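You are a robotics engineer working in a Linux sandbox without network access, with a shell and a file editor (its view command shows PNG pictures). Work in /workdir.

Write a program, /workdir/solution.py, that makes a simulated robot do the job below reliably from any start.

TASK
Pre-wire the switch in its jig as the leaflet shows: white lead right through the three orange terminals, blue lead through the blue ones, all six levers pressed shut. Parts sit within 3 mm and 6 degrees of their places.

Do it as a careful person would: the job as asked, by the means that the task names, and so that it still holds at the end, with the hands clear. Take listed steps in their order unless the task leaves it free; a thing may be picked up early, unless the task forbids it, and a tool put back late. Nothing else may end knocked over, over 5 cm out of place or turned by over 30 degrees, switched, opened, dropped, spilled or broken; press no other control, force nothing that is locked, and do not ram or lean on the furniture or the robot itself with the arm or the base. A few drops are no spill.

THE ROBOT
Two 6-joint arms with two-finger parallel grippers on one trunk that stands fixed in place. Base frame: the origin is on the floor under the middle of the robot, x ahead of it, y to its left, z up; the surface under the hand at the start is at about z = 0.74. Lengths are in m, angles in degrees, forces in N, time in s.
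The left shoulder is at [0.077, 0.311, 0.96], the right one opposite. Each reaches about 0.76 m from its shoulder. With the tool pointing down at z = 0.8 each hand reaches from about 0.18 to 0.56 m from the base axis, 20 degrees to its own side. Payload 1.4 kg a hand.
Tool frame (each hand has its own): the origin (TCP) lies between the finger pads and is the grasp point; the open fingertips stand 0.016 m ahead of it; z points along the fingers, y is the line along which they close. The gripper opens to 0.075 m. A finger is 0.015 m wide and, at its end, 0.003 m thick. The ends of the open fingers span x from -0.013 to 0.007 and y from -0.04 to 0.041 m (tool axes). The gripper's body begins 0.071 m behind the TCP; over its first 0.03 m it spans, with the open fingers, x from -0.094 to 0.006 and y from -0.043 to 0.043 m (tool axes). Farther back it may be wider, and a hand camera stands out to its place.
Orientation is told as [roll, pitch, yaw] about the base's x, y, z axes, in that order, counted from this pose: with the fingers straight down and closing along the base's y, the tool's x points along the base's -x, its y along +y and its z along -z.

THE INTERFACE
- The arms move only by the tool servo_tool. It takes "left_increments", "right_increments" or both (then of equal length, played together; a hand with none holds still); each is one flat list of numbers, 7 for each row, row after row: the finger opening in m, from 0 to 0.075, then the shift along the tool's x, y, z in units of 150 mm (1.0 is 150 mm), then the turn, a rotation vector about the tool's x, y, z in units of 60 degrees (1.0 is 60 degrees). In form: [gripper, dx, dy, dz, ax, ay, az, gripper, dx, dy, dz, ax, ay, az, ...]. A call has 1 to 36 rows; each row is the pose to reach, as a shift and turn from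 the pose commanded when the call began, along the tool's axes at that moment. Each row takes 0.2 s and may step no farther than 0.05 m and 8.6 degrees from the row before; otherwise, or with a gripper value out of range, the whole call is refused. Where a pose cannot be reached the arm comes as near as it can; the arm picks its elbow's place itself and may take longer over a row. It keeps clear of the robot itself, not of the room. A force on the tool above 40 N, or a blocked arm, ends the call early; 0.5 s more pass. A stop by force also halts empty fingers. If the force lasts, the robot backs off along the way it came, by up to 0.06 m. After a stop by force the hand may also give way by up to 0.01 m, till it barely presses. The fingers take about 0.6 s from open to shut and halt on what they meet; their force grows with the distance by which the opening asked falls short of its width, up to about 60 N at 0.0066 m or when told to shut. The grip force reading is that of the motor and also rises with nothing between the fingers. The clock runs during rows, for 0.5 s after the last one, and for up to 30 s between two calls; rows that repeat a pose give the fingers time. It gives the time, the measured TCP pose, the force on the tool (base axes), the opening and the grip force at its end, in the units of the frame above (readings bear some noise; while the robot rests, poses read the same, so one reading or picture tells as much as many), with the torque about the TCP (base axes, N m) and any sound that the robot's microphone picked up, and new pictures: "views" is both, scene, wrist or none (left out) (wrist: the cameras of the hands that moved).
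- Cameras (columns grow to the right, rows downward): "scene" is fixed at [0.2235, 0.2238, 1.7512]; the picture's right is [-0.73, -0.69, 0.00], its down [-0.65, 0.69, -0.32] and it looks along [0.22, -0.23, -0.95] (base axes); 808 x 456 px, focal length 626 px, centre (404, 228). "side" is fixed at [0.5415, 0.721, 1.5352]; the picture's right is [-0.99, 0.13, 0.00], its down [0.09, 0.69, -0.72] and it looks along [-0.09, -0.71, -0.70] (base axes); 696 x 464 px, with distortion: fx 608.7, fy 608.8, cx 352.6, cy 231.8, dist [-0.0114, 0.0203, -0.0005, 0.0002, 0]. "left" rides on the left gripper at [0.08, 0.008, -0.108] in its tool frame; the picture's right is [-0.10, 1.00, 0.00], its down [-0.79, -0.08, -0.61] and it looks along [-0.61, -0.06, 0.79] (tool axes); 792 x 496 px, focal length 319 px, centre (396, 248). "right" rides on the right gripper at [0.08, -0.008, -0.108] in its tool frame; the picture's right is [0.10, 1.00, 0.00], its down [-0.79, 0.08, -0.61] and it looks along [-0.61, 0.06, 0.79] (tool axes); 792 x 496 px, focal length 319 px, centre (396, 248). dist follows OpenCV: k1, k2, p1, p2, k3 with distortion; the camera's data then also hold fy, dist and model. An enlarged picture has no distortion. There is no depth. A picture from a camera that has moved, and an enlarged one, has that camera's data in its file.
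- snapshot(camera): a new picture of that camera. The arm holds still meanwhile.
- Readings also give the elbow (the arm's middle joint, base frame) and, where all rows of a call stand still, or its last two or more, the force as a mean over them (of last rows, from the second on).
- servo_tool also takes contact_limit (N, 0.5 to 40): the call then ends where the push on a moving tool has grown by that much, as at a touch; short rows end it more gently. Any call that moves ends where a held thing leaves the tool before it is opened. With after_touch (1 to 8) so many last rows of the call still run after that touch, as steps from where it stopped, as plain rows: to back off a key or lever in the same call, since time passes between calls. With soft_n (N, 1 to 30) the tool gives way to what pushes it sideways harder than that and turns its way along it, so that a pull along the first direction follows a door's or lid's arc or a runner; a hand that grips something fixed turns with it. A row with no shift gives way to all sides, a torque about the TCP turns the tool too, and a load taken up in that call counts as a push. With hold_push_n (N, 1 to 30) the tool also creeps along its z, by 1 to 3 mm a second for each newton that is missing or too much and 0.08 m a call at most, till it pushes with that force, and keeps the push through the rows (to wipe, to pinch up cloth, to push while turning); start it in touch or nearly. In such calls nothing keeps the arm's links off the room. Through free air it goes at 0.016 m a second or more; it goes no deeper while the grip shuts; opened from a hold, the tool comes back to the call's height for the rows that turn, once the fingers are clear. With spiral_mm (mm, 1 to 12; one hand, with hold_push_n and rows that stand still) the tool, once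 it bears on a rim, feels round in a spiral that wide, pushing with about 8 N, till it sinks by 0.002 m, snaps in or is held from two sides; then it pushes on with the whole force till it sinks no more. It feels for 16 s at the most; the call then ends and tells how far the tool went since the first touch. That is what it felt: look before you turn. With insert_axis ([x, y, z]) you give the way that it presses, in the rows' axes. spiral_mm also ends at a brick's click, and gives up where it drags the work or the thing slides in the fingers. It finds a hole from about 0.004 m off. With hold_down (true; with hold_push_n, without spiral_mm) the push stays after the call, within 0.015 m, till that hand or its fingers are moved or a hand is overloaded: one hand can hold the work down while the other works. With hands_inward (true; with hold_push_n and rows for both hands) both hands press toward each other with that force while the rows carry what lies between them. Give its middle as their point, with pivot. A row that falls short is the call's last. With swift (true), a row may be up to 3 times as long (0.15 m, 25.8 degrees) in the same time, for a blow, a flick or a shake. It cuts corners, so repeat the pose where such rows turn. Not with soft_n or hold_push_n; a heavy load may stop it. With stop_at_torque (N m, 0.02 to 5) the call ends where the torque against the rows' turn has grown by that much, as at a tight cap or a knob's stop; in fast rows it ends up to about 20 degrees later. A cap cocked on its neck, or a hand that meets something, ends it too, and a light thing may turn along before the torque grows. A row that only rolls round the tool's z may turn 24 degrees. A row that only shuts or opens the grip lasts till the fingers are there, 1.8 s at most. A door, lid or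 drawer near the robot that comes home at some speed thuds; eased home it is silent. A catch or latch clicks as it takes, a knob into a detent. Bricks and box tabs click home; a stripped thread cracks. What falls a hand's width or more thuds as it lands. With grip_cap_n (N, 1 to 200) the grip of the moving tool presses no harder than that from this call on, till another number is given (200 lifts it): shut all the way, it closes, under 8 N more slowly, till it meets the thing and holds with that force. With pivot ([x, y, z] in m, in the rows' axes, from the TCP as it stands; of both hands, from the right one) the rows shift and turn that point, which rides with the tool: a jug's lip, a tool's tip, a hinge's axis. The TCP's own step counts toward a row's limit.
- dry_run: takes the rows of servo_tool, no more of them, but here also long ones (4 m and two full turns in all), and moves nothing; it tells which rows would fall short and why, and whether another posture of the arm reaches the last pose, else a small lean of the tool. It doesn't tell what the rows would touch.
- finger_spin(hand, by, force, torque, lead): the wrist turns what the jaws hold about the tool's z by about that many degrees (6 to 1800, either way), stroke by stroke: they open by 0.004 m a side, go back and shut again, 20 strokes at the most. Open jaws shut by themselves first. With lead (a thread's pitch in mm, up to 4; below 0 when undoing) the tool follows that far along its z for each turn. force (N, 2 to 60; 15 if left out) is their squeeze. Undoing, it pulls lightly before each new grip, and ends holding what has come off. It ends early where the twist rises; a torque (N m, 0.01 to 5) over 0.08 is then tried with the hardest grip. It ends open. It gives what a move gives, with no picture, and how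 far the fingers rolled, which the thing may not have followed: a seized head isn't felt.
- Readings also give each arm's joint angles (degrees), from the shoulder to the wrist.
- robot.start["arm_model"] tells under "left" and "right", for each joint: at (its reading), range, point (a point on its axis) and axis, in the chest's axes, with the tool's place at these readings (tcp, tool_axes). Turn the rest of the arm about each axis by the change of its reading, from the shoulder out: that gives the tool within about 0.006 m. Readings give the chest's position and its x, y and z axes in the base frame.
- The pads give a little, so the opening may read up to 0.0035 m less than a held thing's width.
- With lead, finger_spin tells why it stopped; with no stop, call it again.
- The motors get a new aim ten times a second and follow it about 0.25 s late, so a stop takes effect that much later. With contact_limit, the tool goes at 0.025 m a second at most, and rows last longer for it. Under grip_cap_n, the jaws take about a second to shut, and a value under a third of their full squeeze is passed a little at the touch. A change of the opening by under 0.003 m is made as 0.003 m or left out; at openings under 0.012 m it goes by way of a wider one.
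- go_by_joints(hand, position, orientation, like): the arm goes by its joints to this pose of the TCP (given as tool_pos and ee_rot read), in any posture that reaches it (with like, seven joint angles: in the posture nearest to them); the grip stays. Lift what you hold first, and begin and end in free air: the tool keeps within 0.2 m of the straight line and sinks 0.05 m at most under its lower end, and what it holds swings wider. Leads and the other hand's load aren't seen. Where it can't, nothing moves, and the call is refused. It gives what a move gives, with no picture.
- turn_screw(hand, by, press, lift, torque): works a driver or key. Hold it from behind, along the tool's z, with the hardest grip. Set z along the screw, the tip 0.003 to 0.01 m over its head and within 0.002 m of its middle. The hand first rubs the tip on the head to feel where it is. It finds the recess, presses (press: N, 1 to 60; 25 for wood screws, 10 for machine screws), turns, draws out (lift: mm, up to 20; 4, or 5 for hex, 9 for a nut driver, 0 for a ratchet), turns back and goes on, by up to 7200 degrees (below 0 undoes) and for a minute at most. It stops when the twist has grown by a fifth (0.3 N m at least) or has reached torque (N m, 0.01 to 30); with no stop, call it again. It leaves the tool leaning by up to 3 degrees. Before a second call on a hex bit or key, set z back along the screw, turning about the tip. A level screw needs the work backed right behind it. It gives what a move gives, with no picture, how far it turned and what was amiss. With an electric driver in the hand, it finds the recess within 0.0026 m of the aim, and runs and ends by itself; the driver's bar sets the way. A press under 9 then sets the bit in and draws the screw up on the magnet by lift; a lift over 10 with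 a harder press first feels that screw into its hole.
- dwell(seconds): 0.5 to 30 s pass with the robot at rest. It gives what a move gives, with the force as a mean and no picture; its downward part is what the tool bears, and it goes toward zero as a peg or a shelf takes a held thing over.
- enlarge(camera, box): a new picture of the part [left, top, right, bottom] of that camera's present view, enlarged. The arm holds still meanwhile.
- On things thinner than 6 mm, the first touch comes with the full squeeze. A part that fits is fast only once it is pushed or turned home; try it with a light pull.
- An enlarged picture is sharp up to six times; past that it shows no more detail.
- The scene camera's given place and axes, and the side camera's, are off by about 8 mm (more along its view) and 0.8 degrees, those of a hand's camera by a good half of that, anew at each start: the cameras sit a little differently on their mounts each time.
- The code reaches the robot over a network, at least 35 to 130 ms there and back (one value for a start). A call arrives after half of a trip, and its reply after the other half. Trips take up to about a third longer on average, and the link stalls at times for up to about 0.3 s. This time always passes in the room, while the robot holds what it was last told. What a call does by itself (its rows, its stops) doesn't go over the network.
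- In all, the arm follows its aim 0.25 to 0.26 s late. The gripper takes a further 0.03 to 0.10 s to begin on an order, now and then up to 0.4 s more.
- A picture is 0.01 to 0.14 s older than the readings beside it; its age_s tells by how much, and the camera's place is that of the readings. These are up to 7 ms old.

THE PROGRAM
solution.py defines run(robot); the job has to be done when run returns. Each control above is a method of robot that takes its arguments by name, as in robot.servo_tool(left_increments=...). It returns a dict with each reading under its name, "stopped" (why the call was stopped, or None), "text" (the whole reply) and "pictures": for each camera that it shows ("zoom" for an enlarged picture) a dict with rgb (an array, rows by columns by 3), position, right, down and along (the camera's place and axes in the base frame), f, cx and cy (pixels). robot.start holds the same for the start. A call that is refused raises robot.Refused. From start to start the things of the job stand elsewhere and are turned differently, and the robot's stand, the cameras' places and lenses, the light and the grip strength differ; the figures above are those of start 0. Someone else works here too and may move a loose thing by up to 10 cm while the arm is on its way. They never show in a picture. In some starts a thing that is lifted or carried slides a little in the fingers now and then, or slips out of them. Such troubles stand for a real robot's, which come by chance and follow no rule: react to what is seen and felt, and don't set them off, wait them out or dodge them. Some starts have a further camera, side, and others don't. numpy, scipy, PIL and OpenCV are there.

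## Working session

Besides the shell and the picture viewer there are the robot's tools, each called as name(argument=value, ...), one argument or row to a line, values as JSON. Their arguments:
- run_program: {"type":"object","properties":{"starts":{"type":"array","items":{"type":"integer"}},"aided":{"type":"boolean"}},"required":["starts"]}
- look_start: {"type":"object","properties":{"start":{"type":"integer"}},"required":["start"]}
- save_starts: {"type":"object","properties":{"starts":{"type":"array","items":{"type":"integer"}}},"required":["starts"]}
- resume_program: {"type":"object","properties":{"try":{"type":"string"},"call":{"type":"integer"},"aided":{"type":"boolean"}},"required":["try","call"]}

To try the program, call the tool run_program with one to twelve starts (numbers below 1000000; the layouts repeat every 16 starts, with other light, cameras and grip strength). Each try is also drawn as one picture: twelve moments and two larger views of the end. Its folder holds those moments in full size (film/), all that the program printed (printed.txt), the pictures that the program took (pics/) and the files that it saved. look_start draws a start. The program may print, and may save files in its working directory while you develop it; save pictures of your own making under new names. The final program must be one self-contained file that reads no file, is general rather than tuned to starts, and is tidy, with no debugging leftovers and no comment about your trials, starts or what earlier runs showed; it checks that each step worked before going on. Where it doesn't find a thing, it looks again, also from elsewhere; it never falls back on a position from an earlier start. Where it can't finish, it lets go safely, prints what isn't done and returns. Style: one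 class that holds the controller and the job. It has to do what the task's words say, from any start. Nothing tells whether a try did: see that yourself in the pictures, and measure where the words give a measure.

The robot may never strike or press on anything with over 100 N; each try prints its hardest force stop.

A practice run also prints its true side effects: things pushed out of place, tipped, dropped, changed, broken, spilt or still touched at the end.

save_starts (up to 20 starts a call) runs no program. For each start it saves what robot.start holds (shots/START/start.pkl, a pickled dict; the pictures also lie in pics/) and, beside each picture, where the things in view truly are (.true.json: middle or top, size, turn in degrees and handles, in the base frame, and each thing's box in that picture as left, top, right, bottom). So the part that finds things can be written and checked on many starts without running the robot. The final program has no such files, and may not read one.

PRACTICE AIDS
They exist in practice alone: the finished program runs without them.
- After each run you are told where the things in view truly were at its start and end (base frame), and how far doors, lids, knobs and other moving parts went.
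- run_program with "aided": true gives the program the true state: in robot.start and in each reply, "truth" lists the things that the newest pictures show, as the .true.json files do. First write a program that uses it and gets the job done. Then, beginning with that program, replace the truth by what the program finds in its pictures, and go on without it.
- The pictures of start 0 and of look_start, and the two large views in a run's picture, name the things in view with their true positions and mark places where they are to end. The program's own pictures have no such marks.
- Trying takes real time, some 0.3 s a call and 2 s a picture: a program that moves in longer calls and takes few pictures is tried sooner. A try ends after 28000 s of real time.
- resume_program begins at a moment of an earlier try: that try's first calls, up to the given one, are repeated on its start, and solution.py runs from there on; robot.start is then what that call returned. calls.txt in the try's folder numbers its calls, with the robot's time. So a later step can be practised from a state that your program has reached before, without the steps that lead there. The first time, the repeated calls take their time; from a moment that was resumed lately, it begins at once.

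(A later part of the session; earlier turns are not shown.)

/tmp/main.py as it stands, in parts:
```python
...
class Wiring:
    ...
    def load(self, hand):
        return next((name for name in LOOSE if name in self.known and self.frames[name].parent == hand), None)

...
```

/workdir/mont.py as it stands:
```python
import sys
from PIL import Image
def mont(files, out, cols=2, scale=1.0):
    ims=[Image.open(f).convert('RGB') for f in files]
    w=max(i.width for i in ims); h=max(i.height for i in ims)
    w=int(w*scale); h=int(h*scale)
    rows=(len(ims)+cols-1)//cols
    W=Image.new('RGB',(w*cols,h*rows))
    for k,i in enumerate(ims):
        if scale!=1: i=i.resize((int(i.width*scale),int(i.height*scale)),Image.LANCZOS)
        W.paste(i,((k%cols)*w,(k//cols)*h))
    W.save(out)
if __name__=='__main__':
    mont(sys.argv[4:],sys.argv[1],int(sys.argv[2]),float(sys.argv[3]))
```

```bash
cd /workdir && sed -n 52,121p runs/064_start521/dbg.txt | cut -c1-230; python3 - <<'EOF'
import pickle, glob
s = pickle.load(open(sorted(glob.glob('shots/*/start.pkl'))[0], 'rb'))
print(s['arm_model']['left']['range'])
EOF
```

```text
 101.3 FACE left True -20 32 [ 49.67 -32.46 128.87  52.08 105.68  25.11]
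 101.3 v28 left camera jig OK share 0.94 n 484 inn [ 0.39  2.56 -0.22 -0.08 -0.2   0.  ] sig [4.92 4.33 5.54 0.52 0.66 0.52] chi 1.2
 101.3 v28 left camera switch OK share 0.83 n 317 inn [ 0.4   0.54 -0.75  0.15 -0.23  0.03] sig [0.78 2.5  1.97 0.26 0.27 0.24] chi 1.5
 101.3 v28 left camera white OK share 0.89 n 177 inn [ 0.94  1.02 -1.45 -0.   -0.59  0.03] sig [ 9.16 10.92 13.54  0.32  2.03  0.78] chi 0.3
 101.3 TIP [-28.46  -0.92  20.87] in switch: est [113.86  10.32  43.45] true [114.  10.  43.]
 105.7 v29 right camera jig OK share 0.79 n 141 inn [-1.53 -0.94  0.36  0.04  0.02  0.14] sig [1.82 1.23 1.73 0.3  0.33 0.29] chi 1.3
 105.7 v30 left camera jig OK share 0.94 n 468 inn [-0.48  1.15 -1.09 -0.14  0.09  0.04] sig [1.26 2.54 2.17 0.2  0.21 0.2 ] chi 1.2
 105.7 v30 left camera switch OK share 0.84 n 323 inn [ 0.26  0.19 -0.23  0.07 -0.09  0.03] sig [0.73 2.36 1.8  0.21 0.19 0.21] chi 1.0
 105.7 v30 left camera white OK share 0.74 n 141 inn [-0.53 -0.68  1.14  0.    0.01 -0.04] sig [ 7.73 10.6  14.27  0.3   0.84  0.67] chi 0.3
 105.7 TIP [-3.17 -0.75  1.08] in switch: est [88.57 10.18 23.47] true [89. 10. 23.]
 110.5 v31 right camera jig OK share 0.80 n 141 inn [ 0.34  0.36  0.01  0.02 -0.02 -0.03] sig [1.77 1.17 1.68 0.28 0.34 0.27] chi 0.4
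 110.5 v32 left camera jig OK share 0.94 n 472 inn [ 0.66  0.81 -0.57 -0.08  0.01 -0.09] sig [1.01 2.4  1.99 0.17 0.18 0.17] chi 1.0
 110.5 v32 left camera switch OK share 0.85 n 326 inn [ 0.2   0.08 -0.13  0.05 -0.05  0.  ] sig [0.71 2.31 1.75 0.18 0.17 0.19] chi 0.8
 110.5 v32 left camera white OK share 0.82 n 155 inn [-0.43 -0.7   0.79 -0.    0.05 -0.01] sig [ 7.68 10.55 14.33  0.29  0.82  0.63] chi 0.3
 110.5 TIP [-2.24 -0.01  0.37] in switch: est [87.64 10.97 22.82] true [88. 11. 23.]
 112.9 v33 right camera jig OK share 0.86 n 195 inn [-0.09  0.03 -0.07 -0.02  0.01  0.05] sig [1.46 0.79 1.33 0.25 0.31 0.23] chi 0.3
 112.9 v34 left camera jig OK share 0.92 n 450 inn [ 0.47  1.04 -0.47 -0.04 -0.01 -0.03] sig [1.   2.36 1.96 0.16 0.17 0.17] chi 0.7
 112.9 v34 left camera switch OK share 0.85 n 314 inn [-0.89  0.33 -0.2   0.05 -0.07 -0.04] sig [1.22 2.3  1.75 0.34 0.34 0.35] chi 1.0
 112.9 v34 left camera white OK share 0.64 n 104 inn [ 0.41  0.03 -0.01 -0.    0.1  -0.12] sig [ 7.09 10.52 14.41  0.27  1.27  1.16] chi 0.4
 112.9 TIP [10.47  0.26  0.1 ] in switch: est [74.93 10.96 22.53] true [76. 11. 23.]
 115.7 v35 right camera jig OK share 0.89 n 251 inn [-0.24 -0.17  0.17  0.05  0.03 -0.01] sig [1.38 0.82 1.36 0.24 0.3  0.22] chi 0.5
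 115.7 v36 left camera jig OK share 0.91 n 442 inn [ 0.29  0.84 -0.55 -0.05 -0.   -0.02] sig [0.68 2.28 1.8  0.14 0.14 0.14] chi 0.8
 115.7 v36 left camera switch OK share 0.87 n 291 inn [ 0.12  0.17 -0.22  0.03 -0.08  0.09] sig [1.21 2.28 1.74 0.37 0.36 0.39] chi 0.4
 115.7 v36 left camera white OK share 0.61 n 51 inn [-0.53 -0.87  6.22 -0.01  5.37 -0.01] sig [ 6.4  10.49 14.43  0.26  1.47  1.28] chi 6.2
 115.7 TIP [28.78 -3.35  9.74] in switch: est [56.38  9.32 27.15] true [57. 11. 23.]
 118.4 FEED False (0, 0.3) from [-2.24 -0.01  0.37] to [19.92  0.85  3.89]
 120.2 v37 right camera jig OK share 0.84 n 252 inn [-0.32 -0.55  0.29 -0.01 -0.01  0.12] sig [1.51 1.08 1.62 0.26 0.3  0.22] chi 0.7
 120.2 v38 left camera jig OK share 0.89 n 436 inn [ 0.14  0.44 -0.91 -0.09  0.01  0.01] sig [0.99 2.33 1.92 0.16 0.16 0.16] chi 0.8
 120.2 v38 left camera switch OK share 0.85 n 219 inn [-0.05  0.35 -0.05 -0.04 -0.01  0.05] sig [1.22 2.28 1.75 0.38 0.36 0.4 ] chi 0.5
 120.2 v38 left camera white OK share 0.75 n 21 inn [ 0.65  1.18 -2.7   0.    0.64 -0.89] sig [ 6.69 10.52 14.38  0.41  1.93  1.58] chi 1.4
 120.2 TIP [29.69  0.84  2.56] in switch: est [55.69 10.99 23.84] true [57. 11. 22.]
 122.8 v39 right camera jig OK share 0.85 n 294 inn [ 0.41  0.58  0.19 -0.   -0.1  -0.06] sig [1.34 0.88 1.48 0.24 0.28 0.21] chi 0.9
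 122.8 v40 left camera jig OK share 0.93 n 433 inn [-0.35  0.84 -0.3  -0.03  0.05  0.06] sig [0.99 2.32 1.92 0.15 0.16 0.16] chi 1.0
 122.8 v40 left camera switch OK share 0.84 n 146 inn [ 0.03  0.31 -0.18  0.03 -0.02 -0.  ] sig [1.23 2.29 1.75 0.38 0.36 0.41] chi 0.2
 122.8 v40 left camera white FAIL share 0.77 n 17 inn [ 0.35  0.86 -1.52 -0.    0.18 -0.2 ] sig [ 6.   10.51 14.43  0.41  2.11  1.73] chi 0.4
 122.8 TIP [45.97  0.34  1.63] in switch: est [39.43 11.2  24.04] true [41. 11. 23.]
 125.4 v41 right camera jig OK share 0.83 n 325 inn [-0.7  -0.01 -0.16 -0.03 -0.07 -0.01] sig [1.28 0.84 1.49 0.23 0.26 0.2 ] chi 0.8
 125.4 v42 left camera jig OK share 0.89 n 446 inn [ 0.03  0.5  -0.32 -0.04  0.02  0.01] sig [0.99 2.31 1.91 0.15 0.16 0.16] chi 0.5
 125.4 v42 left camera switch OK share 0.78 n 152 inn [ 0.74  3.14  2.59  3.69 -0.42 -0.53] sig [1.23 2.29 1.75 0.39 0.37 0.43] chi 13.1
 125.4 v42 left camera white OK share 0.74 n 46 inn [-1.04 -1.91 -1.05  0.06 -3.66  0.11] sig [ 5.71 10.61 14.22  0.4   2.34  2.  ] chi 2.6
 125.4 TIP [57.44 -1.32 -1.32] in switch: est [27.87  9.19 24.44] true [31. 11. 25.]
 125.4 FEED True (0, 0.8) from [19.92  0.85  3.89] to [57.44 -1.32 -1.32]
 131.1 v43 left camera jig OK share 0.88 n 437 inn [-0.25  0.42 -0.15 -0.06  0.    0.03] sig [0.99 2.31 1.91 0.15 0.16 0.16] chi 0.7
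 131.1 v43 left camera switch OK share 0.80 n 324 inn [-0.65  2.49  1.28  9.37  0.88  2.76] sig [0.83 2.71 2.29 0.36 0.3  0.5 ] chi 27.5
 131.1 v43 left camera white OK share 0.89 n 107 inn [-0.42 -0.46 -0.03 -0.03 -0.62 -4.1 ] sig [2.25 2.05 3.57 0.57 2.42 1.94] chi 2.9
 131.1 STEP take_stock 
 140.8 v44 scene camera switch OK share 0.91 n 431 inn [-0.22 -0.51  0.31 -0.02 -0.14 -0.04] sig [1.55 1.48 6.44 0.3  0.28 0.31] chi 0.7
 140.8 LEVERS ok scene camera [60, 60, 60, 60, 60, 60] [60.0, 60.0, 60.0, 60.0, 60.0, 59.9]
 140.8 v45 scene camera white OK share 0.91 n 96 inn [ 2.33  2.2  -0.49  0.01  4.02  2.14] sig [1.8  2.03 6.23 0.55 2.36 1.25] chi 2.4
 140.8 v46 scene camera blue OK share 0.86 n 214 inn [-1.08 -0.41  2.47  0.    0.04  0.05] sig [16.04  5.77 37.44  0.2   0.7   0.19] chi 0.3
 140.8 STEP seat_switch 
 140.8 ROUTE switch left final 0.0 took 0.0
 147.6 v48 left camera jig OK share 0.95 n 373 inn [-1.11 -0.88  1.98  0.14  0.24  0.2 ] sig [3.18 3.05 3.42 0.49 0.45 0.43] chi 1.3
 147.6 v48 left camera rack FAIL share 0.00 n 0 inn [ 0. -0.  0.  0.  0.  0.] sig [1.75 0.64 2.05 0.29 0.29 0.23] chi 0.0
 147.6 v48 left camera switch OK share 0.88 n 420 inn [ 0.18  0.14  0.08  0.01 -0.21  0.01] sig [4.07 4.01 1.85 0.29 0.26 4.01] chi 0.8
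 150.2 v49 left camera jig OK share 0.89 n 276 inn [ 1.08 -0.16  0.49  0.02 -0.03 -0.1 ] sig [1.02 0.84 1.67 0.23 0.22 0.2 ] chi 1.4
 150.2 v49 left camera rack FAIL share 0.00 n 0 inn [0. 0. 0. 0. 0. 0.] sig [1.75 0.57 1.59 0.26 0.26 0.22] chi 0.0
 150.2 v49 left camera switch OK share 0.90 n 420 inn [ 0.25 -0.13 -0.31  0.02 -0.09 -0.09] sig [0.71 0.31 1.34 0.2  0.2  0.23] chi 0.8
 160.2 v50 left camera switch OK share 0.85 n 382 inn [ 0.38 -4.07 -1.07 -5.86 -0.57 -1.85] sig [1.83 1.75 1.61 2.01 2.01 2.01] chi 3.8
 164.6 v51 left camera jig OK share 0.95 n 225 inn [ 0.03  1.25  1.37  0.2  -0.08 -0.01] sig [1.64 1.46 1.92 0.31 0.27 0.28] chi 1.0
 164.6 v51 left camera switch OK share 0.81 n 360 inn [-0.06 -0.11 -0.1  -0.16  0.19 -0.04] sig [1.24 1.03 1.55 2.01 2.01 2.01] chi 0.2
 167.1 v52 left camera jig OK share 0.96 n 216 inn [-0.12  0.1  -0.29  0.01  0.06  0.06] sig [0.89 0.64 1.45 0.23 0.22 0.19] chi 0.5
 167.1 v52 left camera switch OK share 0.81 n 363 inn [-0.03  0.   -0.14  0.01  0.17  0.01] sig [1.21 1.03 1.49 2.02 2.02 2.02] chi 0.1
 181.9 v53 left camera jig OK share 0.93 n 487 inn [ 1.11 -1.57  0.17 -0.04  0.15 -0.12] sig [1.95 1.81 2.2  0.35 0.3  0.3 ] chi 1.6
 181.9 v53 left camera switch OK share 0.87 n 410 inn [ 0.31 -0.33  0.97  0.59 -0.32  0.22] sig [1.46 1.28 1.91 1.04 1.06 1.04] chi 1.0
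 181.9 STEP take_stock 
 187.1 v54 scene camera switch OK share 0.84 n 392 inn [-0.22  0.05  0.43  0.16  0.16 -0.02] sig [1.41 1.37 6.15 0.3  0.31 0.27] chi 0.8
 187.1 LEVERS ok scene camera [60, 60, 60, 60, 60, 60] [60.0, 60.0, 60.0, 60.0, 60.0, 60.0]
 187.1 v55 scene camera white OK share 0.89 n 85 inn [-0.24  0.27  0.76 -0.01  0.01  0.11] sig [1.63 0.46 6.07 0.55 0.57 0.33] chi 0.8
 187.1 v56 scene camera blue OK share 0.82 n 205 inn [-1.4  -0.51  3.22  0.    0.04  0.04] sig [16.1   5.74 37.41  0.2   0.69  0.18] chi 0.3
[[-148.0, 173.0], [-88.0, 118.0], [0.0, 0.0], [2.0, 175.0], [-88.0, 88.0], [2.0, 178.0], [-118.0, 118.0]]
```

```bash
cd /workdir && R=runs/064_start521; ls $R | head -80 | tr '\n' ' '; python3 mont.py /tmp/m521.png 2 0.9 $R/v034.jpg $R/v036.jpg $R/v042.jpg $R/v043.jpg
```

```text
calls.txt dbg.txt film film.png pics printed.txt solution.py v001.jpg v002.jpg v003.jpg v004.jpg v005.jpg v006.jpg v007.jpg v008.jpg v009.jpg v010.jpg v011.jpg v012.jpg v013.jpg v014.jpg v015.jpg v016.jpg v017.jpg v018.jpg v019.jpg v020.jpg v021.jpg v022.jpg v023.jpg v024.jpg v025.jpg v026.jpg v027.jpg v028.jpg v029.jpg v030.jpg v031.jpg v032.jpg v033.jpg v034.jpg v035.jpg v036.jpg v037.jpg v038.jpg v039.jpg v040.jpg v041.jpg v042.jpg v043.jpg v044.jpg v045.jpg v046.jpg v047.jpg v048.jpg v049.jpg v050.jpg v051.jpg v052.jpg v053.jpg v054.jpg v055.jpg v056.jpg v057.jpg v058.jpg v059.jpg v060.jpg v061.jpg v062.jpg v063.jpg v064.jpg v065.jpg v066.jpg v067.jpg v068.jpg v069.jpg v070.jpg v071.jpg v072.jpg v073.jpg 
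```

View /tmp/m521.png

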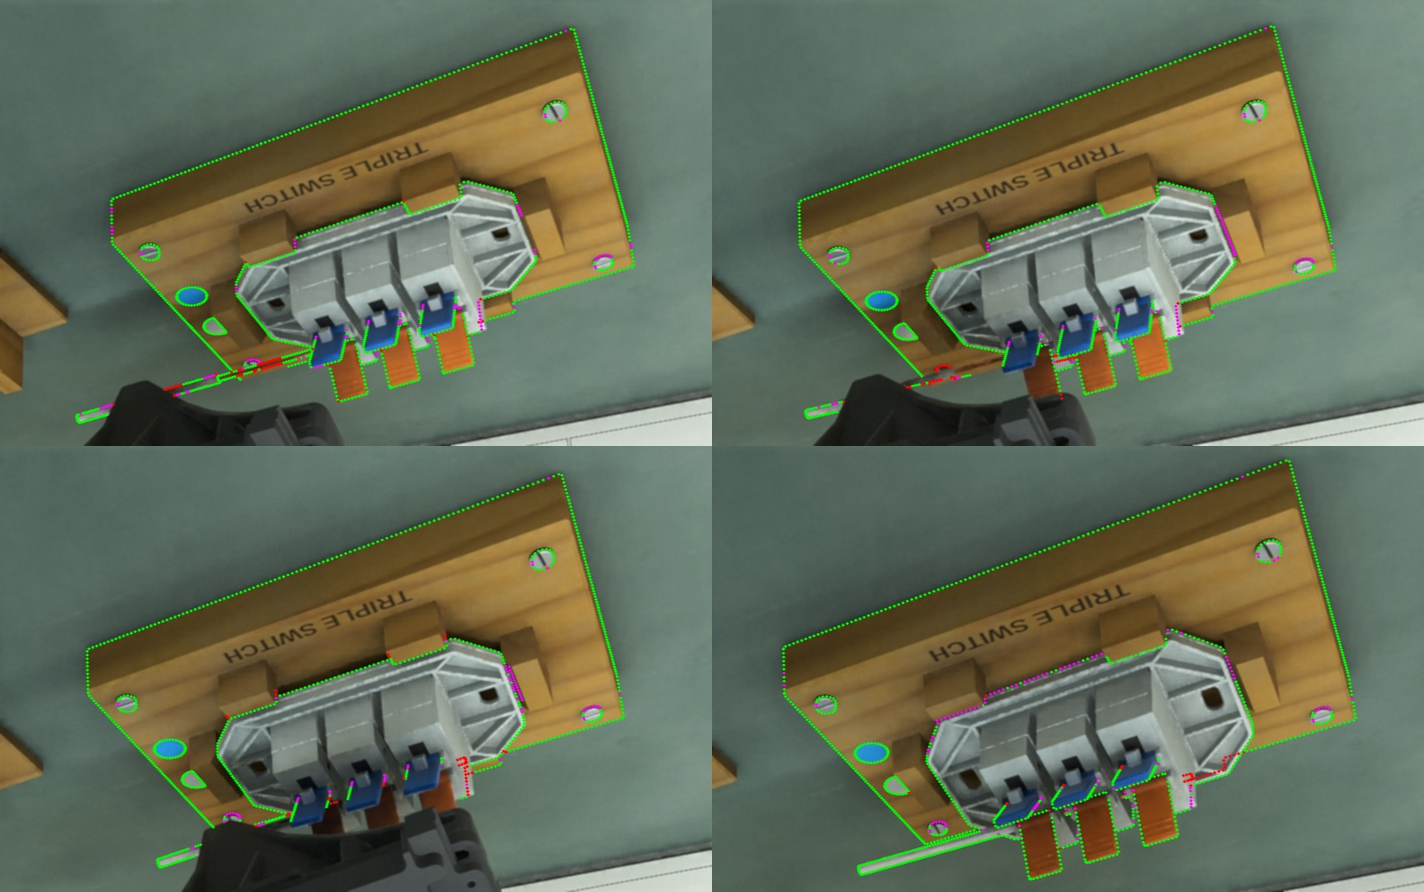

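```bash
cd /workdir && cat src/b_vision.py
```

```text
# ---------------------------------------------------------------- pictures

def bench_colour(rgb, usual=(112, 130, 118)):
    """The colour of the green bench in this picture, if enough of it shows."""
    some = cv2.blur(rgb, (3, 3))[::3, ::3].reshape(-1, 3) + 4.
    red, blue = np.log(some[:, 0] / some[:, 1]), np.log(some[:, 2] / some[:, 1])
    green = (red + blue < -.14) & (-.45 < red) & (red < -.02) & (-.35 < blue) & (blue < .12) & (some[:, 1] > 50)
    return np.median(some[green], 0) if green.mean() > 0.03 else np.array(usual, float)


def project(view, points):
    local = carry(inv(view.T), points)
    return local[..., :2] / np.maximum(local[..., 2:], 0.01) * view.f + view.centre


def within(view, pixels, margin=0):
    return ((pixels > margin) & (pixels < np.array(view.rgb.shape[1::-1]) - 1 - margin)).all(-1)


def paint_odds(view, rgb):
    """For each colour in rgb, the probability of each paint."""
    logs = np.log((rgb + 4) / view.bench)
    traits = np.stack([logs[..., 0] - logs[..., 1], logs[..., 2] - logs[..., 1], logs[..., 1]], -1)
    miss = (traits[..., None, :] - PAINTS[:, :3]) / PAINTS[:, 3:]
    odds = (1 + (miss ** 2).sum(-1) / 6) ** -4.5 / PAINTS[:, 3:].prod(1)
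    return odds / odds.sum(-1, keepdims=True)


def sample(view, pixels):
    return cv2.remap(view.rgb, pixels.astype(np.float32), None, cv2.INTER_LINEAR, borderMode=cv2.BORDER_REPLICATE)


def cast(things, eye, points):
    """Where (1 is at the point) and on what paint the rays from eye through the points first meet a thing."""
    nearest, paints = np.full(len(points), np.inf), np.full(len(points), BENCH)
    for shape, T in things:
        origin, rays = carry(inv(T), eye), (points - eye) @ T[:3, :3]
        for faces, paint in zip(shape.planes, shape.paints):
            rate = faces[:, :3] @ rays.T
            at = -(faces[:, :3] @ origin + faces[:, 3])[:, None] / np.where(rate == 0, 1e-12, rate)
            enter, leave = np.where(rate < 0, at, -np.inf).max(0), np.where(rate >= 0, at, np.inf).min(0)
            hit = (enter < leave) & (enter > 0) & (enter < nearest)
            nearest[hit], paints[hit] = enter[hit], paint
    return nearest, paints


def outline(view, shape, T, others):
    """The edge points of the shape that this view should show between two paints."""
    eye, points = view.T[:3, 3], carry(T, shape.points)
    rays, pixels, normals = points - eye, project(view, points), shape.normals @ T[:3, :3].T
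    rim = np.einsum('nkj,nj->nk', normals, rays).prod(1) < 0
    index = np.nonzero(rim & within(view, pixels, 3))[0]
    points, rays = points[index], rays[index]
    out = np.cross(rays, shape.tangents[index] @ T[:3, :3].T)
    out *= (np.sign((out * normals[index].sum(1)).sum(1)) / norm(out, axis=1))[:, None]
    things, depth = [(shape, T), *others], norm(rays, axis=1)
    at_inner, inner = cast(things, eye, points - out * 0.01 * MM)
    at_outer, outer = cast(things, eye, points + out * 0.3 * MM)
    keep = (inner == shape.edge_paints[index]) & (inner != outer)
    keep &= (at_inner > 1 - 1.5 * MM / depth) & (at_outer > 1 - 3 * MM / depth)
    across = out[keep] @ view.T[:3, :2]
    return Record(points=shape.points[index[keep]], pixels=pixels[index[keep]], inner=inner[keep], outer=outer[keep],
                  across=across / norm(across, axis=1, keepdims=True))


def match(view, edge, reach):
    """How far across the outline (pixels) the picture shows each of its edges, and how surely (0 to 1)."""
    steps, rows = np.arange(-reach - 4, reach + 5), np.arange(len(edge.pixels))
    grid = edge.pixels[:, None] + steps[:, None] * edge.across[:, None]
    rgb = sum(sample(view, grid + k * edge.across[:, None, ::-1] * [1.2, -1.2]) for k in (-1, 0, 1)) / 3
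    odds = uniform_filter1d(paint_odds(view, rgb), 3, axis=1)
    inner, outer = odds[rows, :, edge.inner], odds[rows, :, edge.outer]
    outer = outer + (1 - inner - outer) * np.where(edge.outer == BENCH, .4, .1)[:, None]
    likely = np.sqrt((inner[:, 1:-7] + .003) * (outer[:, 7:-1] + .003))
    slope = norm(rgb[:, 2:] - rgb[:, :-2], axis=2)
    best = (likely * np.sqrt(slope[:, 3:-3]) * np.exp(-.5 * (steps[4:-4] / reach) ** 2)).argmax(1)
    peak = best + 2 + np.argmax([slope[rows, best + k] for k in (2, 3, 4)], 0)
    before, top, after = (slope[rows, peak + k] for k in (-1, 0, 1))
    nudge = np.clip((before - after) / (2 * np.minimum(before - 2 * top + after, -1e-3)), -.7, .7)
    return steps[peak + 1] + nudge, np.clip(likely[rows, best] * 2 - .3, 0, 1) * np.clip(top / 20, 0, 1)


def fit(view, shape, T, others, spread, start=None):
    """Lays the shape over the picture. T is the expected pose and spread its covariance; start is a better guess."""
    expected, hold = T, inv(spread)
    scale = view.f / norm(T[:3, 3] - view.T[:3, 3])
    doubt = np.sqrt(np.diag(spread)[:3].max()) + 0.04 * np.sqrt(np.diag(spread)[4:].max())
    reach = np.clip(2.5 * doubt, 3 * MM, 8 * MM) * scale
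    if start is not None:
        T, reach = start, 4 * MM * scale
    for reach in [int(r) for r in reach / 2. ** np.arange(5) if r > 4] + [3, 3]:
        edge = outline(view, shape, T, others)
        if len(edge.pixels) < 12:
            return Record(T=expected, share=0, count=0, outlined=False)
        offset, sure = match(view, edge, reach)
        seen = edge.pixels + offset[:, None] * edge.across
        for width in np.maximum(reach / np.array([1, 2, 3, 4]), 1):
            M = inv(view.T) @ T
            local = carry(M, edge.points)
            miss = ((seen - project(view, carry(T, edge.points))) * edge.across).sum(1)
            pull = np.c_[edge.across, -(edge.across * local[:, :2]).sum(1) / local[:, 2]] * view.f / local[:, 2:]
            J = np.c_[pull @ M[:3, :3], np.cross(edge.points, pull @ M[:3, :3])]
            weight = sure / (1 + (miss / width) ** 2) ** 2 / (2 * width) ** 2
            info = J.T @ (J * weight[:, None])
            step = solve(info + hold, J.T @ (weight * miss) - hold @ twist(inv(expected) @ T))
            T = T @ pose(step[:3], step[3:])
    good = (sure > .3) & (np.abs(miss) < max(1.5, 0.35 * MM * scale))
    return Record(T=T, info=info, share=good.mean(), count=good.sum(), outlined=True)


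def marked(view, shape, T, others):
    """How well (0 to 1) the shape's blue parts, or else its main ones, show their paint: it tells look-alikes apart."""
    paint = BLUE if BLUE in shape.paints else shape.paints[0]
    points = carry(T, np.vstack([.3 * V + .7 * V.mean(0) for V, p in zip(shape.corners, shape.paints) if p == paint]))
    pixels = project(view, points)
    shown = within(view, pixels) & (cast([(shape, T), *others], view.T[:3, 3], points)[1] == paint)
    return paint_odds(view, sample(view, pixels[None]))[0, shown, paint].sum() / max(shown.sum(), 8)


def guess(view, shape, T, others, spread):
    """Of many poses drawn round T with this covariance, the one whose outline shows best."""
    edge, random = outline(view, shape, T, others), np.random.default_rng(0)
    some, scale = slice(None, None, len(edge.points) // 100 + 1), MM * view.f / norm(T[:3, 3] - view.T[:3, 3])
    odds = cv2.GaussianBlur(paint_odds(view, view.rgb[::2, ::2]).astype(np.float32), (0, 0), max(scale / 3, .5))
    draws = np.zeros((1, 6))
    for shrink in (1, .4, .2, .1):
        draws = np.resize(draws[:30], (3000, 6)) + random.multivariate_normal(np.zeros(6), spread, 3000) * shrink
        turns = Rotation.from_rotvec(draws[:, 3:]).as_matrix()
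        points = edge.points[some] @ turns.transpose(0, 2, 1) + draws[:, None, :3]
        pixels = project(view, carry(T, points)) + np.multiply.outer([-1, 2.5], edge.across[some] * scale)[:, None]
        column, row = np.moveaxis(np.clip(pixels / 2 + .5, 0, np.array(odds.shape[1::-1]) - 1).astype(int), -1, 0)
        inside, outside = odds[row, column, edge.inner[some]]
        draws = draws[np.argsort((outside - inside).sum(1) + .3 * (draws @ inv(spread) * draws).sum(1))]
    return T @ pose(*draws[0].reshape(2, 3))


def lengthwise(view, shape, T, others, free):
    """The slide or, if it lies free, the turn end for end after which a lead shows its colours clearly better."""
    eye, xs = view.T[:3, 3], np.arange(-130, 130.1, .5) * MM
    points = carry(T, box(xs, [0], [0]))
    aside = np.cross(points - eye, T[:3, 0])
    aside *= 3.5 * MM / norm(aside, axis=1, keepdims=True)
    pixels = project(view, np.array([points, points - aside, points + aside]))
    odds = paint_odds(view, sample(view, pixels))
    shown = within(view, pixels).all(0) & (odds[0, :, DARK] < 0.5)
    shown &= cast(others, eye, points)[0] > 1 - 2 * MM / norm(points - eye, axis=1)
    bare = (odds[0] * odds[1:]).sum(-1).max(0)
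    shifts, ways = np.array(list(product(xs[np.abs(xs) < 0.07], (1, -1) if free else [1]))).T
    along, score = (xs - shifts[:, None]) * ways[:, None], 10 * ways - np.abs(shifts) / 0.004
    for corners, paint in zip(shape.corners, shape.paints):
        covered = (along > corners[:, 0].min()) & (along < corners[:, 0].max())
        score += covered @ (np.log((odds[0, :, paint] + .1) / (bare + .1)) * shown)
    best = score.argmax()
    if score[best] < score[(ways > 0) & (np.abs(shifts) < 1.1 * MM)].max() + 12:
        return None
    return pose((shifts[best], 0, 0)) @ yawed(np.pi * (ways[best] < 0))


def overhead(view, middle, cells, cell):
    """The picture spread on a level grid round middle: the grid's points and the odds of each paint there."""
    x, y = np.meshgrid(*(np.arange(-n, n + 1) * cell for n in cells))
    grid = np.dstack([x, y, 0 * x]) + middle
    pixels = project(view, grid)
    odds = np.where(within(view, pixels)[..., None], paint_odds(view, sample(view, pixels)), 1 / len(PAINTS))
    return grid, odds.astype(np.float32)


def search(view, shape, T, reach, turns, cell=2 * MM, count=3):
    """The poses, slid by up to reach and turned about the vertical from T, where the shape's paints fit best."""
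    eye, origin = view.T[:3, 3], T[:3, 3]
    level = np.mean([carry(T, V)[:, 2].max() for V in shape.corners])
    half = int(norm(np.vstack(shape.corners), axis=1).max() / cell * 1.25) + 6
    cells = np.ceil(np.broadcast_to(reach, 2) / cell).astype(int)
    odds = cv2.GaussianBlur(overhead(view, np.r_[origin[:2], level], cells + half, cell)[1], (0, 0), .7)
    poses, scores = [pose(origin) @ yawed(a) @ pose(-origin) @ T for a in turns], []
    for Q in poses:
        drawn = np.zeros((2 * half + 1,) * 2, np.uint8)
        for V, paint in sorted(zip([carry(Q, V) for V in shape.corners], shape.paints), key=lambda s: s[0][:, 2].max()):
            flat = eye[:2] + (V[:, :2] - eye[:2]) * (level - eye[2]) / (V[:, 2:] - eye[2])
            hull = cv2.convexHull((((flat - origin[:2]) / cell + half) * 16).astype(np.int32))
            cv2.fillConvexPoly(drawn, hull, paint, cv2.LINE_8, 4)
        ring = (cv2.dilate(drawn, np.ones((9, 9))) > 0) & (cv2.dilate(drawn, np.ones((3, 3))) == 0)
        layers = [(odds[..., paint].copy(), drawn == paint) for paint in np.unique(drawn)[1:]]
        weights = [np.sqrt(mask.sum()) for _, mask in layers]
        layers.append((1 - odds[..., shape.paints[0]], ring))
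        means = [cv2.matchTemplate(layer, np.float32(mask / mask.sum()), cv2.TM_CCORR) for layer, mask in layers]
        scores.append(np.average(np.log(np.clip(means, 0, 1) + .02), 0, [*weights, sum(weights)]))
    best, turn, found = np.max(scores, 0), np.argmax(scores, 0), []
    for _ in range(count):
        row, column = np.unravel_index(best.argmax(), best.shape)
        found.append(pose(np.r_[(np.array([column, row]) - cells) * cell, 0]) @ poses[turn[row, column]])
        cv2.circle(best, (int(column), int(row)), int(0.02 / cell), -9, -1)
    return found
```

```bash
cd /workdir && awk '$2>117 && $2<133' runs/064_start521/calls.txt; cat > solution.py <<'EOF'
def run(robot):
    s = robot.start
    print({k: s[k] for k in s if k.startswith('right') and k != 'right_elbow'})
    r = robot.enlarge(camera='left', box=[150, 100, 450, 288])
    for t in r['truth']:
        if 'switch' in t['name'] and 'module' not in t['name'] or 'bridge' in t['name'] or 'first orange' in t['name']:
            print(t['name'], t.get('centre'), t.get('yaw'), t.get('tilt'), t.get('now'))
EOF
```

```text
77 118.4 s servo_tool
78 120.2 s servo_tool
79 120.3 s enlarge
80 120.5 s enlarge
81 122.8 s servo_tool
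82 123.0 s enlarge
83 123.2 s enlarge
84 125.4 s servo_tool
85 125.5 s enlarge
86 125.8 s enlarge
87 127.7 s servo_tool
88 128.9 s servo_tool
89 131.1 s servo_tool
90 131.3 s enlarge
```

resume_program(
  try="runs/064_start521",
  call=84,
  aided=true,
)

```text
start 521: the program ran to its end; ended at 126 s after 1 calls; force stops 0; side effects: bridge white is still touched; picture: runs/065_start521/film.png
truly, at the start (base frame, m): lever-terminal switch middle [0.502, 0.3, 0.754], turned 178.0 degrees; white bridge lead middle [0.452, -0.09, 0.765], turned -90.0 degrees; blue bridge lead middle [0.408, -0.09, 0.765], turned -90.0 degrees; grey bell push module middle [0.42, 0.49, 0.757], turned -90.0 degrees; white socket module middle [0.42, 0.435, 0.757], turned -90.0 degrees; cream switch module middle [0.42, 0.38, 0.757], turned -90.0 degrees; red pigtail middle [0.511, 0.484, 0.788], turned -90.0 degrees; brown pigtail middle [0.512, 0.452, 0.788], turned -90.0 degrees; white pigtail middle [0.512, 0.418, 0.788], turned -90.0 degrees; first blue terminal lever middle [0.482, 0.31, 0.776], turned to 60.0 degrees (shut 0.0, open 60.0); blue pigtail middle [0.547, 0.483, 0.788], turned -90.0 degrees; green pigtail middle [0.547, 0.45, 0.788], turned -90.0 degrees; first orange terminal lever middle [0.482, 0.291, 0.776], turned to 60.0 degrees (shut 0.0, open 60.0); black pigtail middle [0.548, 0.418, 0.788], turned -90.0 degrees; second blue terminal lever middle [0.502, 0.309, 0.776], turned to 60.0 degrees (shut 0.0, open 60.0); yellow pigtail middle [0.548, 0.386, 0.788], turned -90.0 degrees
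truly, at the end (base frame, m): lever-terminal switch middle [0.476, 0.101, 0.776], turned -90.0 degrees; white bridge lead middle [0.487, 0.07, 0.787], turned -89.0 degrees; blue bridge lead middle [0.408, -0.09, 0.765], turned -90.0 degrees; first orange terminal lever middle [0.484, 0.081, 0.799], turned to 60.0 degrees (shut 0.0, open 60.0); first blue terminal lever middle [0.465, 0.081, 0.798], turned to 59.8 degrees (shut 0.0, open 60.0); second orange terminal lever middle [0.484, 0.101, 0.799], turned to 60.0 degrees (shut 0.0, open 60.0); second blue terminal lever middle [0.465, 0.101, 0.798], turned to 60.0 degrees (shut 0.0, open 60.0); third orange terminal lever middle [0.484, 0.12, 0.799], turned to 60.0 degrees (shut 0.0, open 60.0); third blue terminal lever middle [0.465, 0.12, 0.798], turned to 60.0 degrees (shut 0.0, open 60.0); triple switch leaflet middle [0.753, 0.118, 0.873], turned -97.0 degrees; cream switch module middle [0.42, 0.38, 0.757], turned -90.0 degrees; yellow pigtail middle [0.548, 0.386, 0.788], turned -90.0 degrees; white pigtail middle [0.512, 0.418, 0.788], turned -90.0 degrees; black pigtail middle [0.548, 0.418, 0.788], turned -90.0 degrees; white socket module middle [0.42, 0.435, 0.757], turned -90.0 degrees; brown pigtail middle [0.512, 0.452, 0.788], turned -90.0 degrees
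truly, parts that move: first blue terminal lever turns from 0 (shut) to 60 (open) degrees: 60 at the start, 59.8 to 60 on the way, 59.8 at the end; first orange terminal lever turns from 0 (shut) to 60 (open) degrees: 60 at the start, 60 to 60 on the way, 60 at the end; second blue terminal lever turns from 0 (shut) to 60 (open) degrees: 60 at the start, 60 to 60 on the way, 60 at the end; second orange terminal lever turns from 0 (shut) to 60 (open) degrees: 60 at the start, 60 to 60 on the way, 60 at the end; third orange terminal lever turns from 0 (shut) to 60 (open) degrees: 60 at the start, 60 to 60 on the way, 60 at the end; third blue terminal lever turns from 0 (shut) to 60 (open) degrees: 60 at the start, 60 to 60 on the way, 60 at the end
{'right_tool_pos': [0.4801, 0.0488, 0.8002], 'right_ee_rot': [-22.3, 3.1, 87.0], 'right_contact_force': [-2.8, -2.5, -0.5], 'right_mean force': [-2.67, -2.85, -0.56], 'right_wrist_torque': [-0.07, -0.03, 0.0], 'right_gripper_width': 0.0024, 'right_grasp_force': 20.7, 'right_joint angles': [48.3, 73.7, 0.0, 32.4, 61.8, 109.1, -41.3], "right joints allow a turn about the tool's z of": [20.0, -70.0]}
lever-terminal switch [0.476, 0.101, 0.776] -90.0 3 None
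white bridge lead [0.487, 0.07, 0.787] -89.0 20 None
blue bridge lead [0.408, -0.09, 0.765] -90.0 0 None
first orange terminal lever [0.484, 0.081, 0.799] None None 60.0
triple switch leaflet [0.753, 0.118, 0.873] -97.0 0 None
```

resume_program(
  try="runs/064_start521",
  call=87,
  aided=true,
)

```text
start 521: the program ran to its end; ended at 128 s after 1 calls; force stops 0; side effects: bridge white is still touched; picture: runs/066_start521/film.png
truly, at the start (base frame, m): lever-terminal switch middle [0.502, 0.3, 0.754], turned 178.0 degrees; white bridge lead middle [0.452, -0.09, 0.765], turned -90.0 degrees; blue bridge lead middle [0.408, -0.09, 0.765], turned -90.0 degrees; grey bell push module middle [0.42, 0.49, 0.757], turned -90.0 degrees; white socket module middle [0.42, 0.435, 0.757], turned -90.0 degrees; cream switch module middle [0.42, 0.38, 0.757], turned -90.0 degrees; red pigtail middle [0.511, 0.484, 0.788], turned -90.0 degrees; brown pigtail middle [0.512, 0.452, 0.788], turned -90.0 degrees; white pigtail middle [0.512, 0.418, 0.788], turned -90.0 degrees; first blue terminal lever middle [0.482, 0.31, 0.776], turned to 60.0 degrees (shut 0.0, open 60.0); blue pigtail middle [0.547, 0.483, 0.788], turned -90.0 degrees; green pigtail middle [0.547, 0.45, 0.788], turned -90.0 degrees; first orange terminal lever middle [0.482, 0.291, 0.776], turned to 60.0 degrees (shut 0.0, open 60.0); black pigtail middle [0.548, 0.418, 0.788], turned -90.0 degrees; second blue terminal lever middle [0.502, 0.309, 0.776], turned to 60.0 degrees (shut 0.0, open 60.0); yellow pigtail middle [0.548, 0.386, 0.788], turned -90.0 degrees
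truly, at the end (base frame, m): lever-terminal switch middle [0.479, 0.101, 0.777], turned -88.0 degrees; white bridge lead middle [0.487, 0.07, 0.79], turned -89.0 degrees; blue bridge lead middle [0.408, -0.09, 0.765], turned -90.0 degrees; first orange terminal lever middle [0.482, 0.081, 0.802], turned to 60.0 degrees (shut 0.0, open 60.0); first blue terminal lever middle [0.464, 0.081, 0.796], turned to 59.9 degrees (shut 0.0, open 60.0); second orange terminal lever middle [0.481, 0.101, 0.802], turned to 60.0 degrees (shut 0.0, open 60.0); second blue terminal lever middle [0.464, 0.1, 0.796], turned to 60.0 degrees (shut 0.0, open 60.0); third orange terminal lever middle [0.481, 0.12, 0.802], turned to 60.0 degrees (shut 0.0, open 60.0); third blue terminal lever middle [0.463, 0.12, 0.796], turned to 60.0 degrees (shut 0.0, open 60.0); triple switch leaflet middle [0.753, 0.118, 0.873], turned -97.0 degrees; cream switch module middle [0.42, 0.38, 0.757], turned -90.0 degrees; yellow pigtail middle [0.548, 0.386, 0.788], turned -90.0 degrees; white pigtail middle [0.512, 0.418, 0.788], turned -90.0 degrees; black pigtail middle [0.548, 0.418, 0.788], turned -90.0 degrees; white socket module middle [0.42, 0.435, 0.757], turned -90.0 degrees; brown pigtail middle [0.512, 0.452, 0.788], turned -90.0 degrees
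truly, parts that move: first blue terminal lever turns from 0 (shut) to 60 (open) degrees: 60 at the start, 59.8 to 60 on the way, 59.9 at the end; first orange terminal lever turns from 0 (shut) to 60 (open) degrees: 60 at the start, 60 to 60 on the way, 60 at the end; second blue terminal lever turns from 0 (shut) to 60 (open) degrees: 60 at the start, 60 to 60 on the way, 60 at the end; second orange terminal lever turns from 0 (shut) to 60 (open) degrees: 60 at the start, 60 to 60 on the way, 60 at the end; third orange terminal lever turns from 0 (shut) to 60 (open) degrees: 60 at the start, 60 to 60 on the way, 60 at the end; third blue terminal lever turns from 0 (shut) to 60 (open) degrees: 60 at the start, 60 to 60 on the way, 60 at the end
{'right_tool_pos': [0.4809, 0.0487, 0.8041], 'right_ee_rot': [-22.4, 3.0, 87.0], 'right_contact_force': [-1.2, -1.4, -0.6], 'right_mean force': [-1.99, -2.35, -0.71], 'right_wrist_torque': [-0.06, -0.02, -0.02], 'right_gripper_width': 0.0024, 'right_grasp_force': 20.7, 'right_joint angles': [48.3, 73.7, 0.0, 31.6, 62.5, 109.1, -41.3], "right joints allow a turn about the tool's z of": [20.0, -70.0]}
lever-terminal switch [0.479, 0.101, 0.777] -88.0 17 None
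white bridge lead [0.487, 0.07, 0.79] -89.0 21 None
blue bridge lead [0.408, -0.09, 0.765] -90.0 0 None
first orange terminal lever [0.482, 0.081, 0.802] None None 60.0
triple switch leaflet [0.753, 0.118, 0.873] -97.0 0 None
```

resume_program(
  try="runs/064_start521",
  call=88,
  aided=true,
)

```text
start 521: the program ran to its end; ended at 129 s after 1 calls; force stops 0; side effects: none; picture: runs/067_start521/film.png
truly, at the start (base frame, m): lever-terminal switch middle [0.502, 0.3, 0.754], turned 178.0 degrees; white bridge lead middle [0.452, -0.09, 0.765], turned -90.0 degrees; blue bridge lead middle [0.408, -0.09, 0.765], turned -90.0 degrees; grey bell push module middle [0.42, 0.49, 0.757], turned -90.0 degrees; white socket module middle [0.42, 0.435, 0.757], turned -90.0 degrees; cream switch module middle [0.42, 0.38, 0.757], turned -90.0 degrees; red pigtail middle [0.511, 0.484, 0.788], turned -90.0 degrees; brown pigtail middle [0.512, 0.452, 0.788], turned -90.0 degrees; white pigtail middle [0.512, 0.418, 0.788], turned -90.0 degrees; first blue terminal lever middle [0.482, 0.31, 0.776], turned to 60.0 degrees (shut 0.0, open 60.0); blue pigtail middle [0.547, 0.483, 0.788], turned -90.0 degrees; green pigtail middle [0.547, 0.45, 0.788], turned -90.0 degrees; first orange terminal lever middle [0.482, 0.291, 0.776], turned to 60.0 degrees (shut 0.0, open 60.0); black pigtail middle [0.548, 0.418, 0.788], turned -90.0 degrees; second blue terminal lever middle [0.502, 0.309, 0.776], turned to 60.0 degrees (shut 0.0, open 60.0); yellow pigtail middle [0.548, 0.386, 0.788], turned -90.0 degrees
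truly, at the end (base frame, m): lever-terminal switch middle [0.478, 0.1, 0.776], turned -88.0 degrees; white bridge lead middle [0.487, 0.07, 0.786], turned -88.0 degrees; blue bridge lead middle [0.408, -0.09, 0.765], turned -90.0 degrees; first orange terminal lever middle [0.482, 0.081, 0.8], turned to 60.0 degrees (shut 0.0, open 60.0); first blue terminal lever middle [0.464, 0.08, 0.795], turned to 59.9 degrees (shut 0.0, open 60.0); second orange terminal lever middle [0.482, 0.101, 0.8], turned to 60.0 degrees (shut 0.0, open 60.0); second blue terminal lever middle [0.463, 0.1, 0.795], turned to 60.0 degrees (shut 0.0, open 60.0); third orange terminal lever middle [0.481, 0.12, 0.8], turned to 60.0 degrees (shut 0.0, open 60.0); third blue terminal lever middle [0.463, 0.119, 0.795], turned to 60.0 degrees (shut 0.0, open 60.0); triple switch leaflet middle [0.753, 0.118, 0.873], turned -97.0 degrees; cream switch module middle [0.42, 0.38, 0.757], turned -90.0 degrees; yellow pigtail middle [0.548, 0.386, 0.788], turned -90.0 degrees; white pigtail middle [0.512, 0.418, 0.788], turned -90.0 degrees; black pigtail middle [0.548, 0.418, 0.788], turned -90.0 degrees; white socket module middle [0.42, 0.435, 0.757], turned -90.0 degrees; brown pigtail middle [0.512, 0.452, 0.788], turned -90.0 degrees
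truly, parts that move: first blue terminal lever turns from 0 (shut) to 60 (open) degrees: 60 at the start, 59.8 to 60 on the way, 59.9 at the end; first orange terminal lever turns from 0 (shut) to 60 (open) degrees: 60 at the start, 60 to 60 on the way, 60 at the end; second blue terminal lever turns from 0 (shut) to 60 (open) degrees: 60 at the start, 60 to 60 on the way, 60 at the end; second orange terminal lever turns from 0 (shut) to 60 (open) degrees: 60 at the start, 60 to 60 on the way, 60 at the end; third orange terminal lever turns from 0 (shut) to 60 (open) degrees: 60 at the start, 60 to 60 on the way, 60 at the end; third blue terminal lever turns from 0 (shut) to 60 (open) degrees: 60 at the start, 60 to 60 on the way, 60 at the end
{'right_tool_pos': [0.4817, 0.049, 0.8051], 'right_ee_rot': [-22.5, 2.8, 86.9], 'right_contact_force': [-2.0, -2.1, -0.3], 'right_mean force': [-1.77, -2.01, -0.3], 'right_wrist_torque': [-0.03, -0.02, -0.02], 'right_gripper_width': 0.0136, 'right_grasp_force': 0.0, 'right_joint angles': [48.2, 73.6, 0.0, 31.5, 62.4, 109.1, -41.4], "right joints allow a turn about the tool's z of": [20.0, -70.0]}
lever-terminal switch [0.478, 0.1, 0.776] -88.0 13 None
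white bridge lead [0.487, 0.07, 0.786] -88.0 9 None
blue bridge lead [0.408, -0.09, 0.765] -90.0 0 None
first orange terminal lever [0.482, 0.081, 0.8] None None 60.0
triple switch leaflet [0.753, 0.118, 0.873] -97.0 0 None
```

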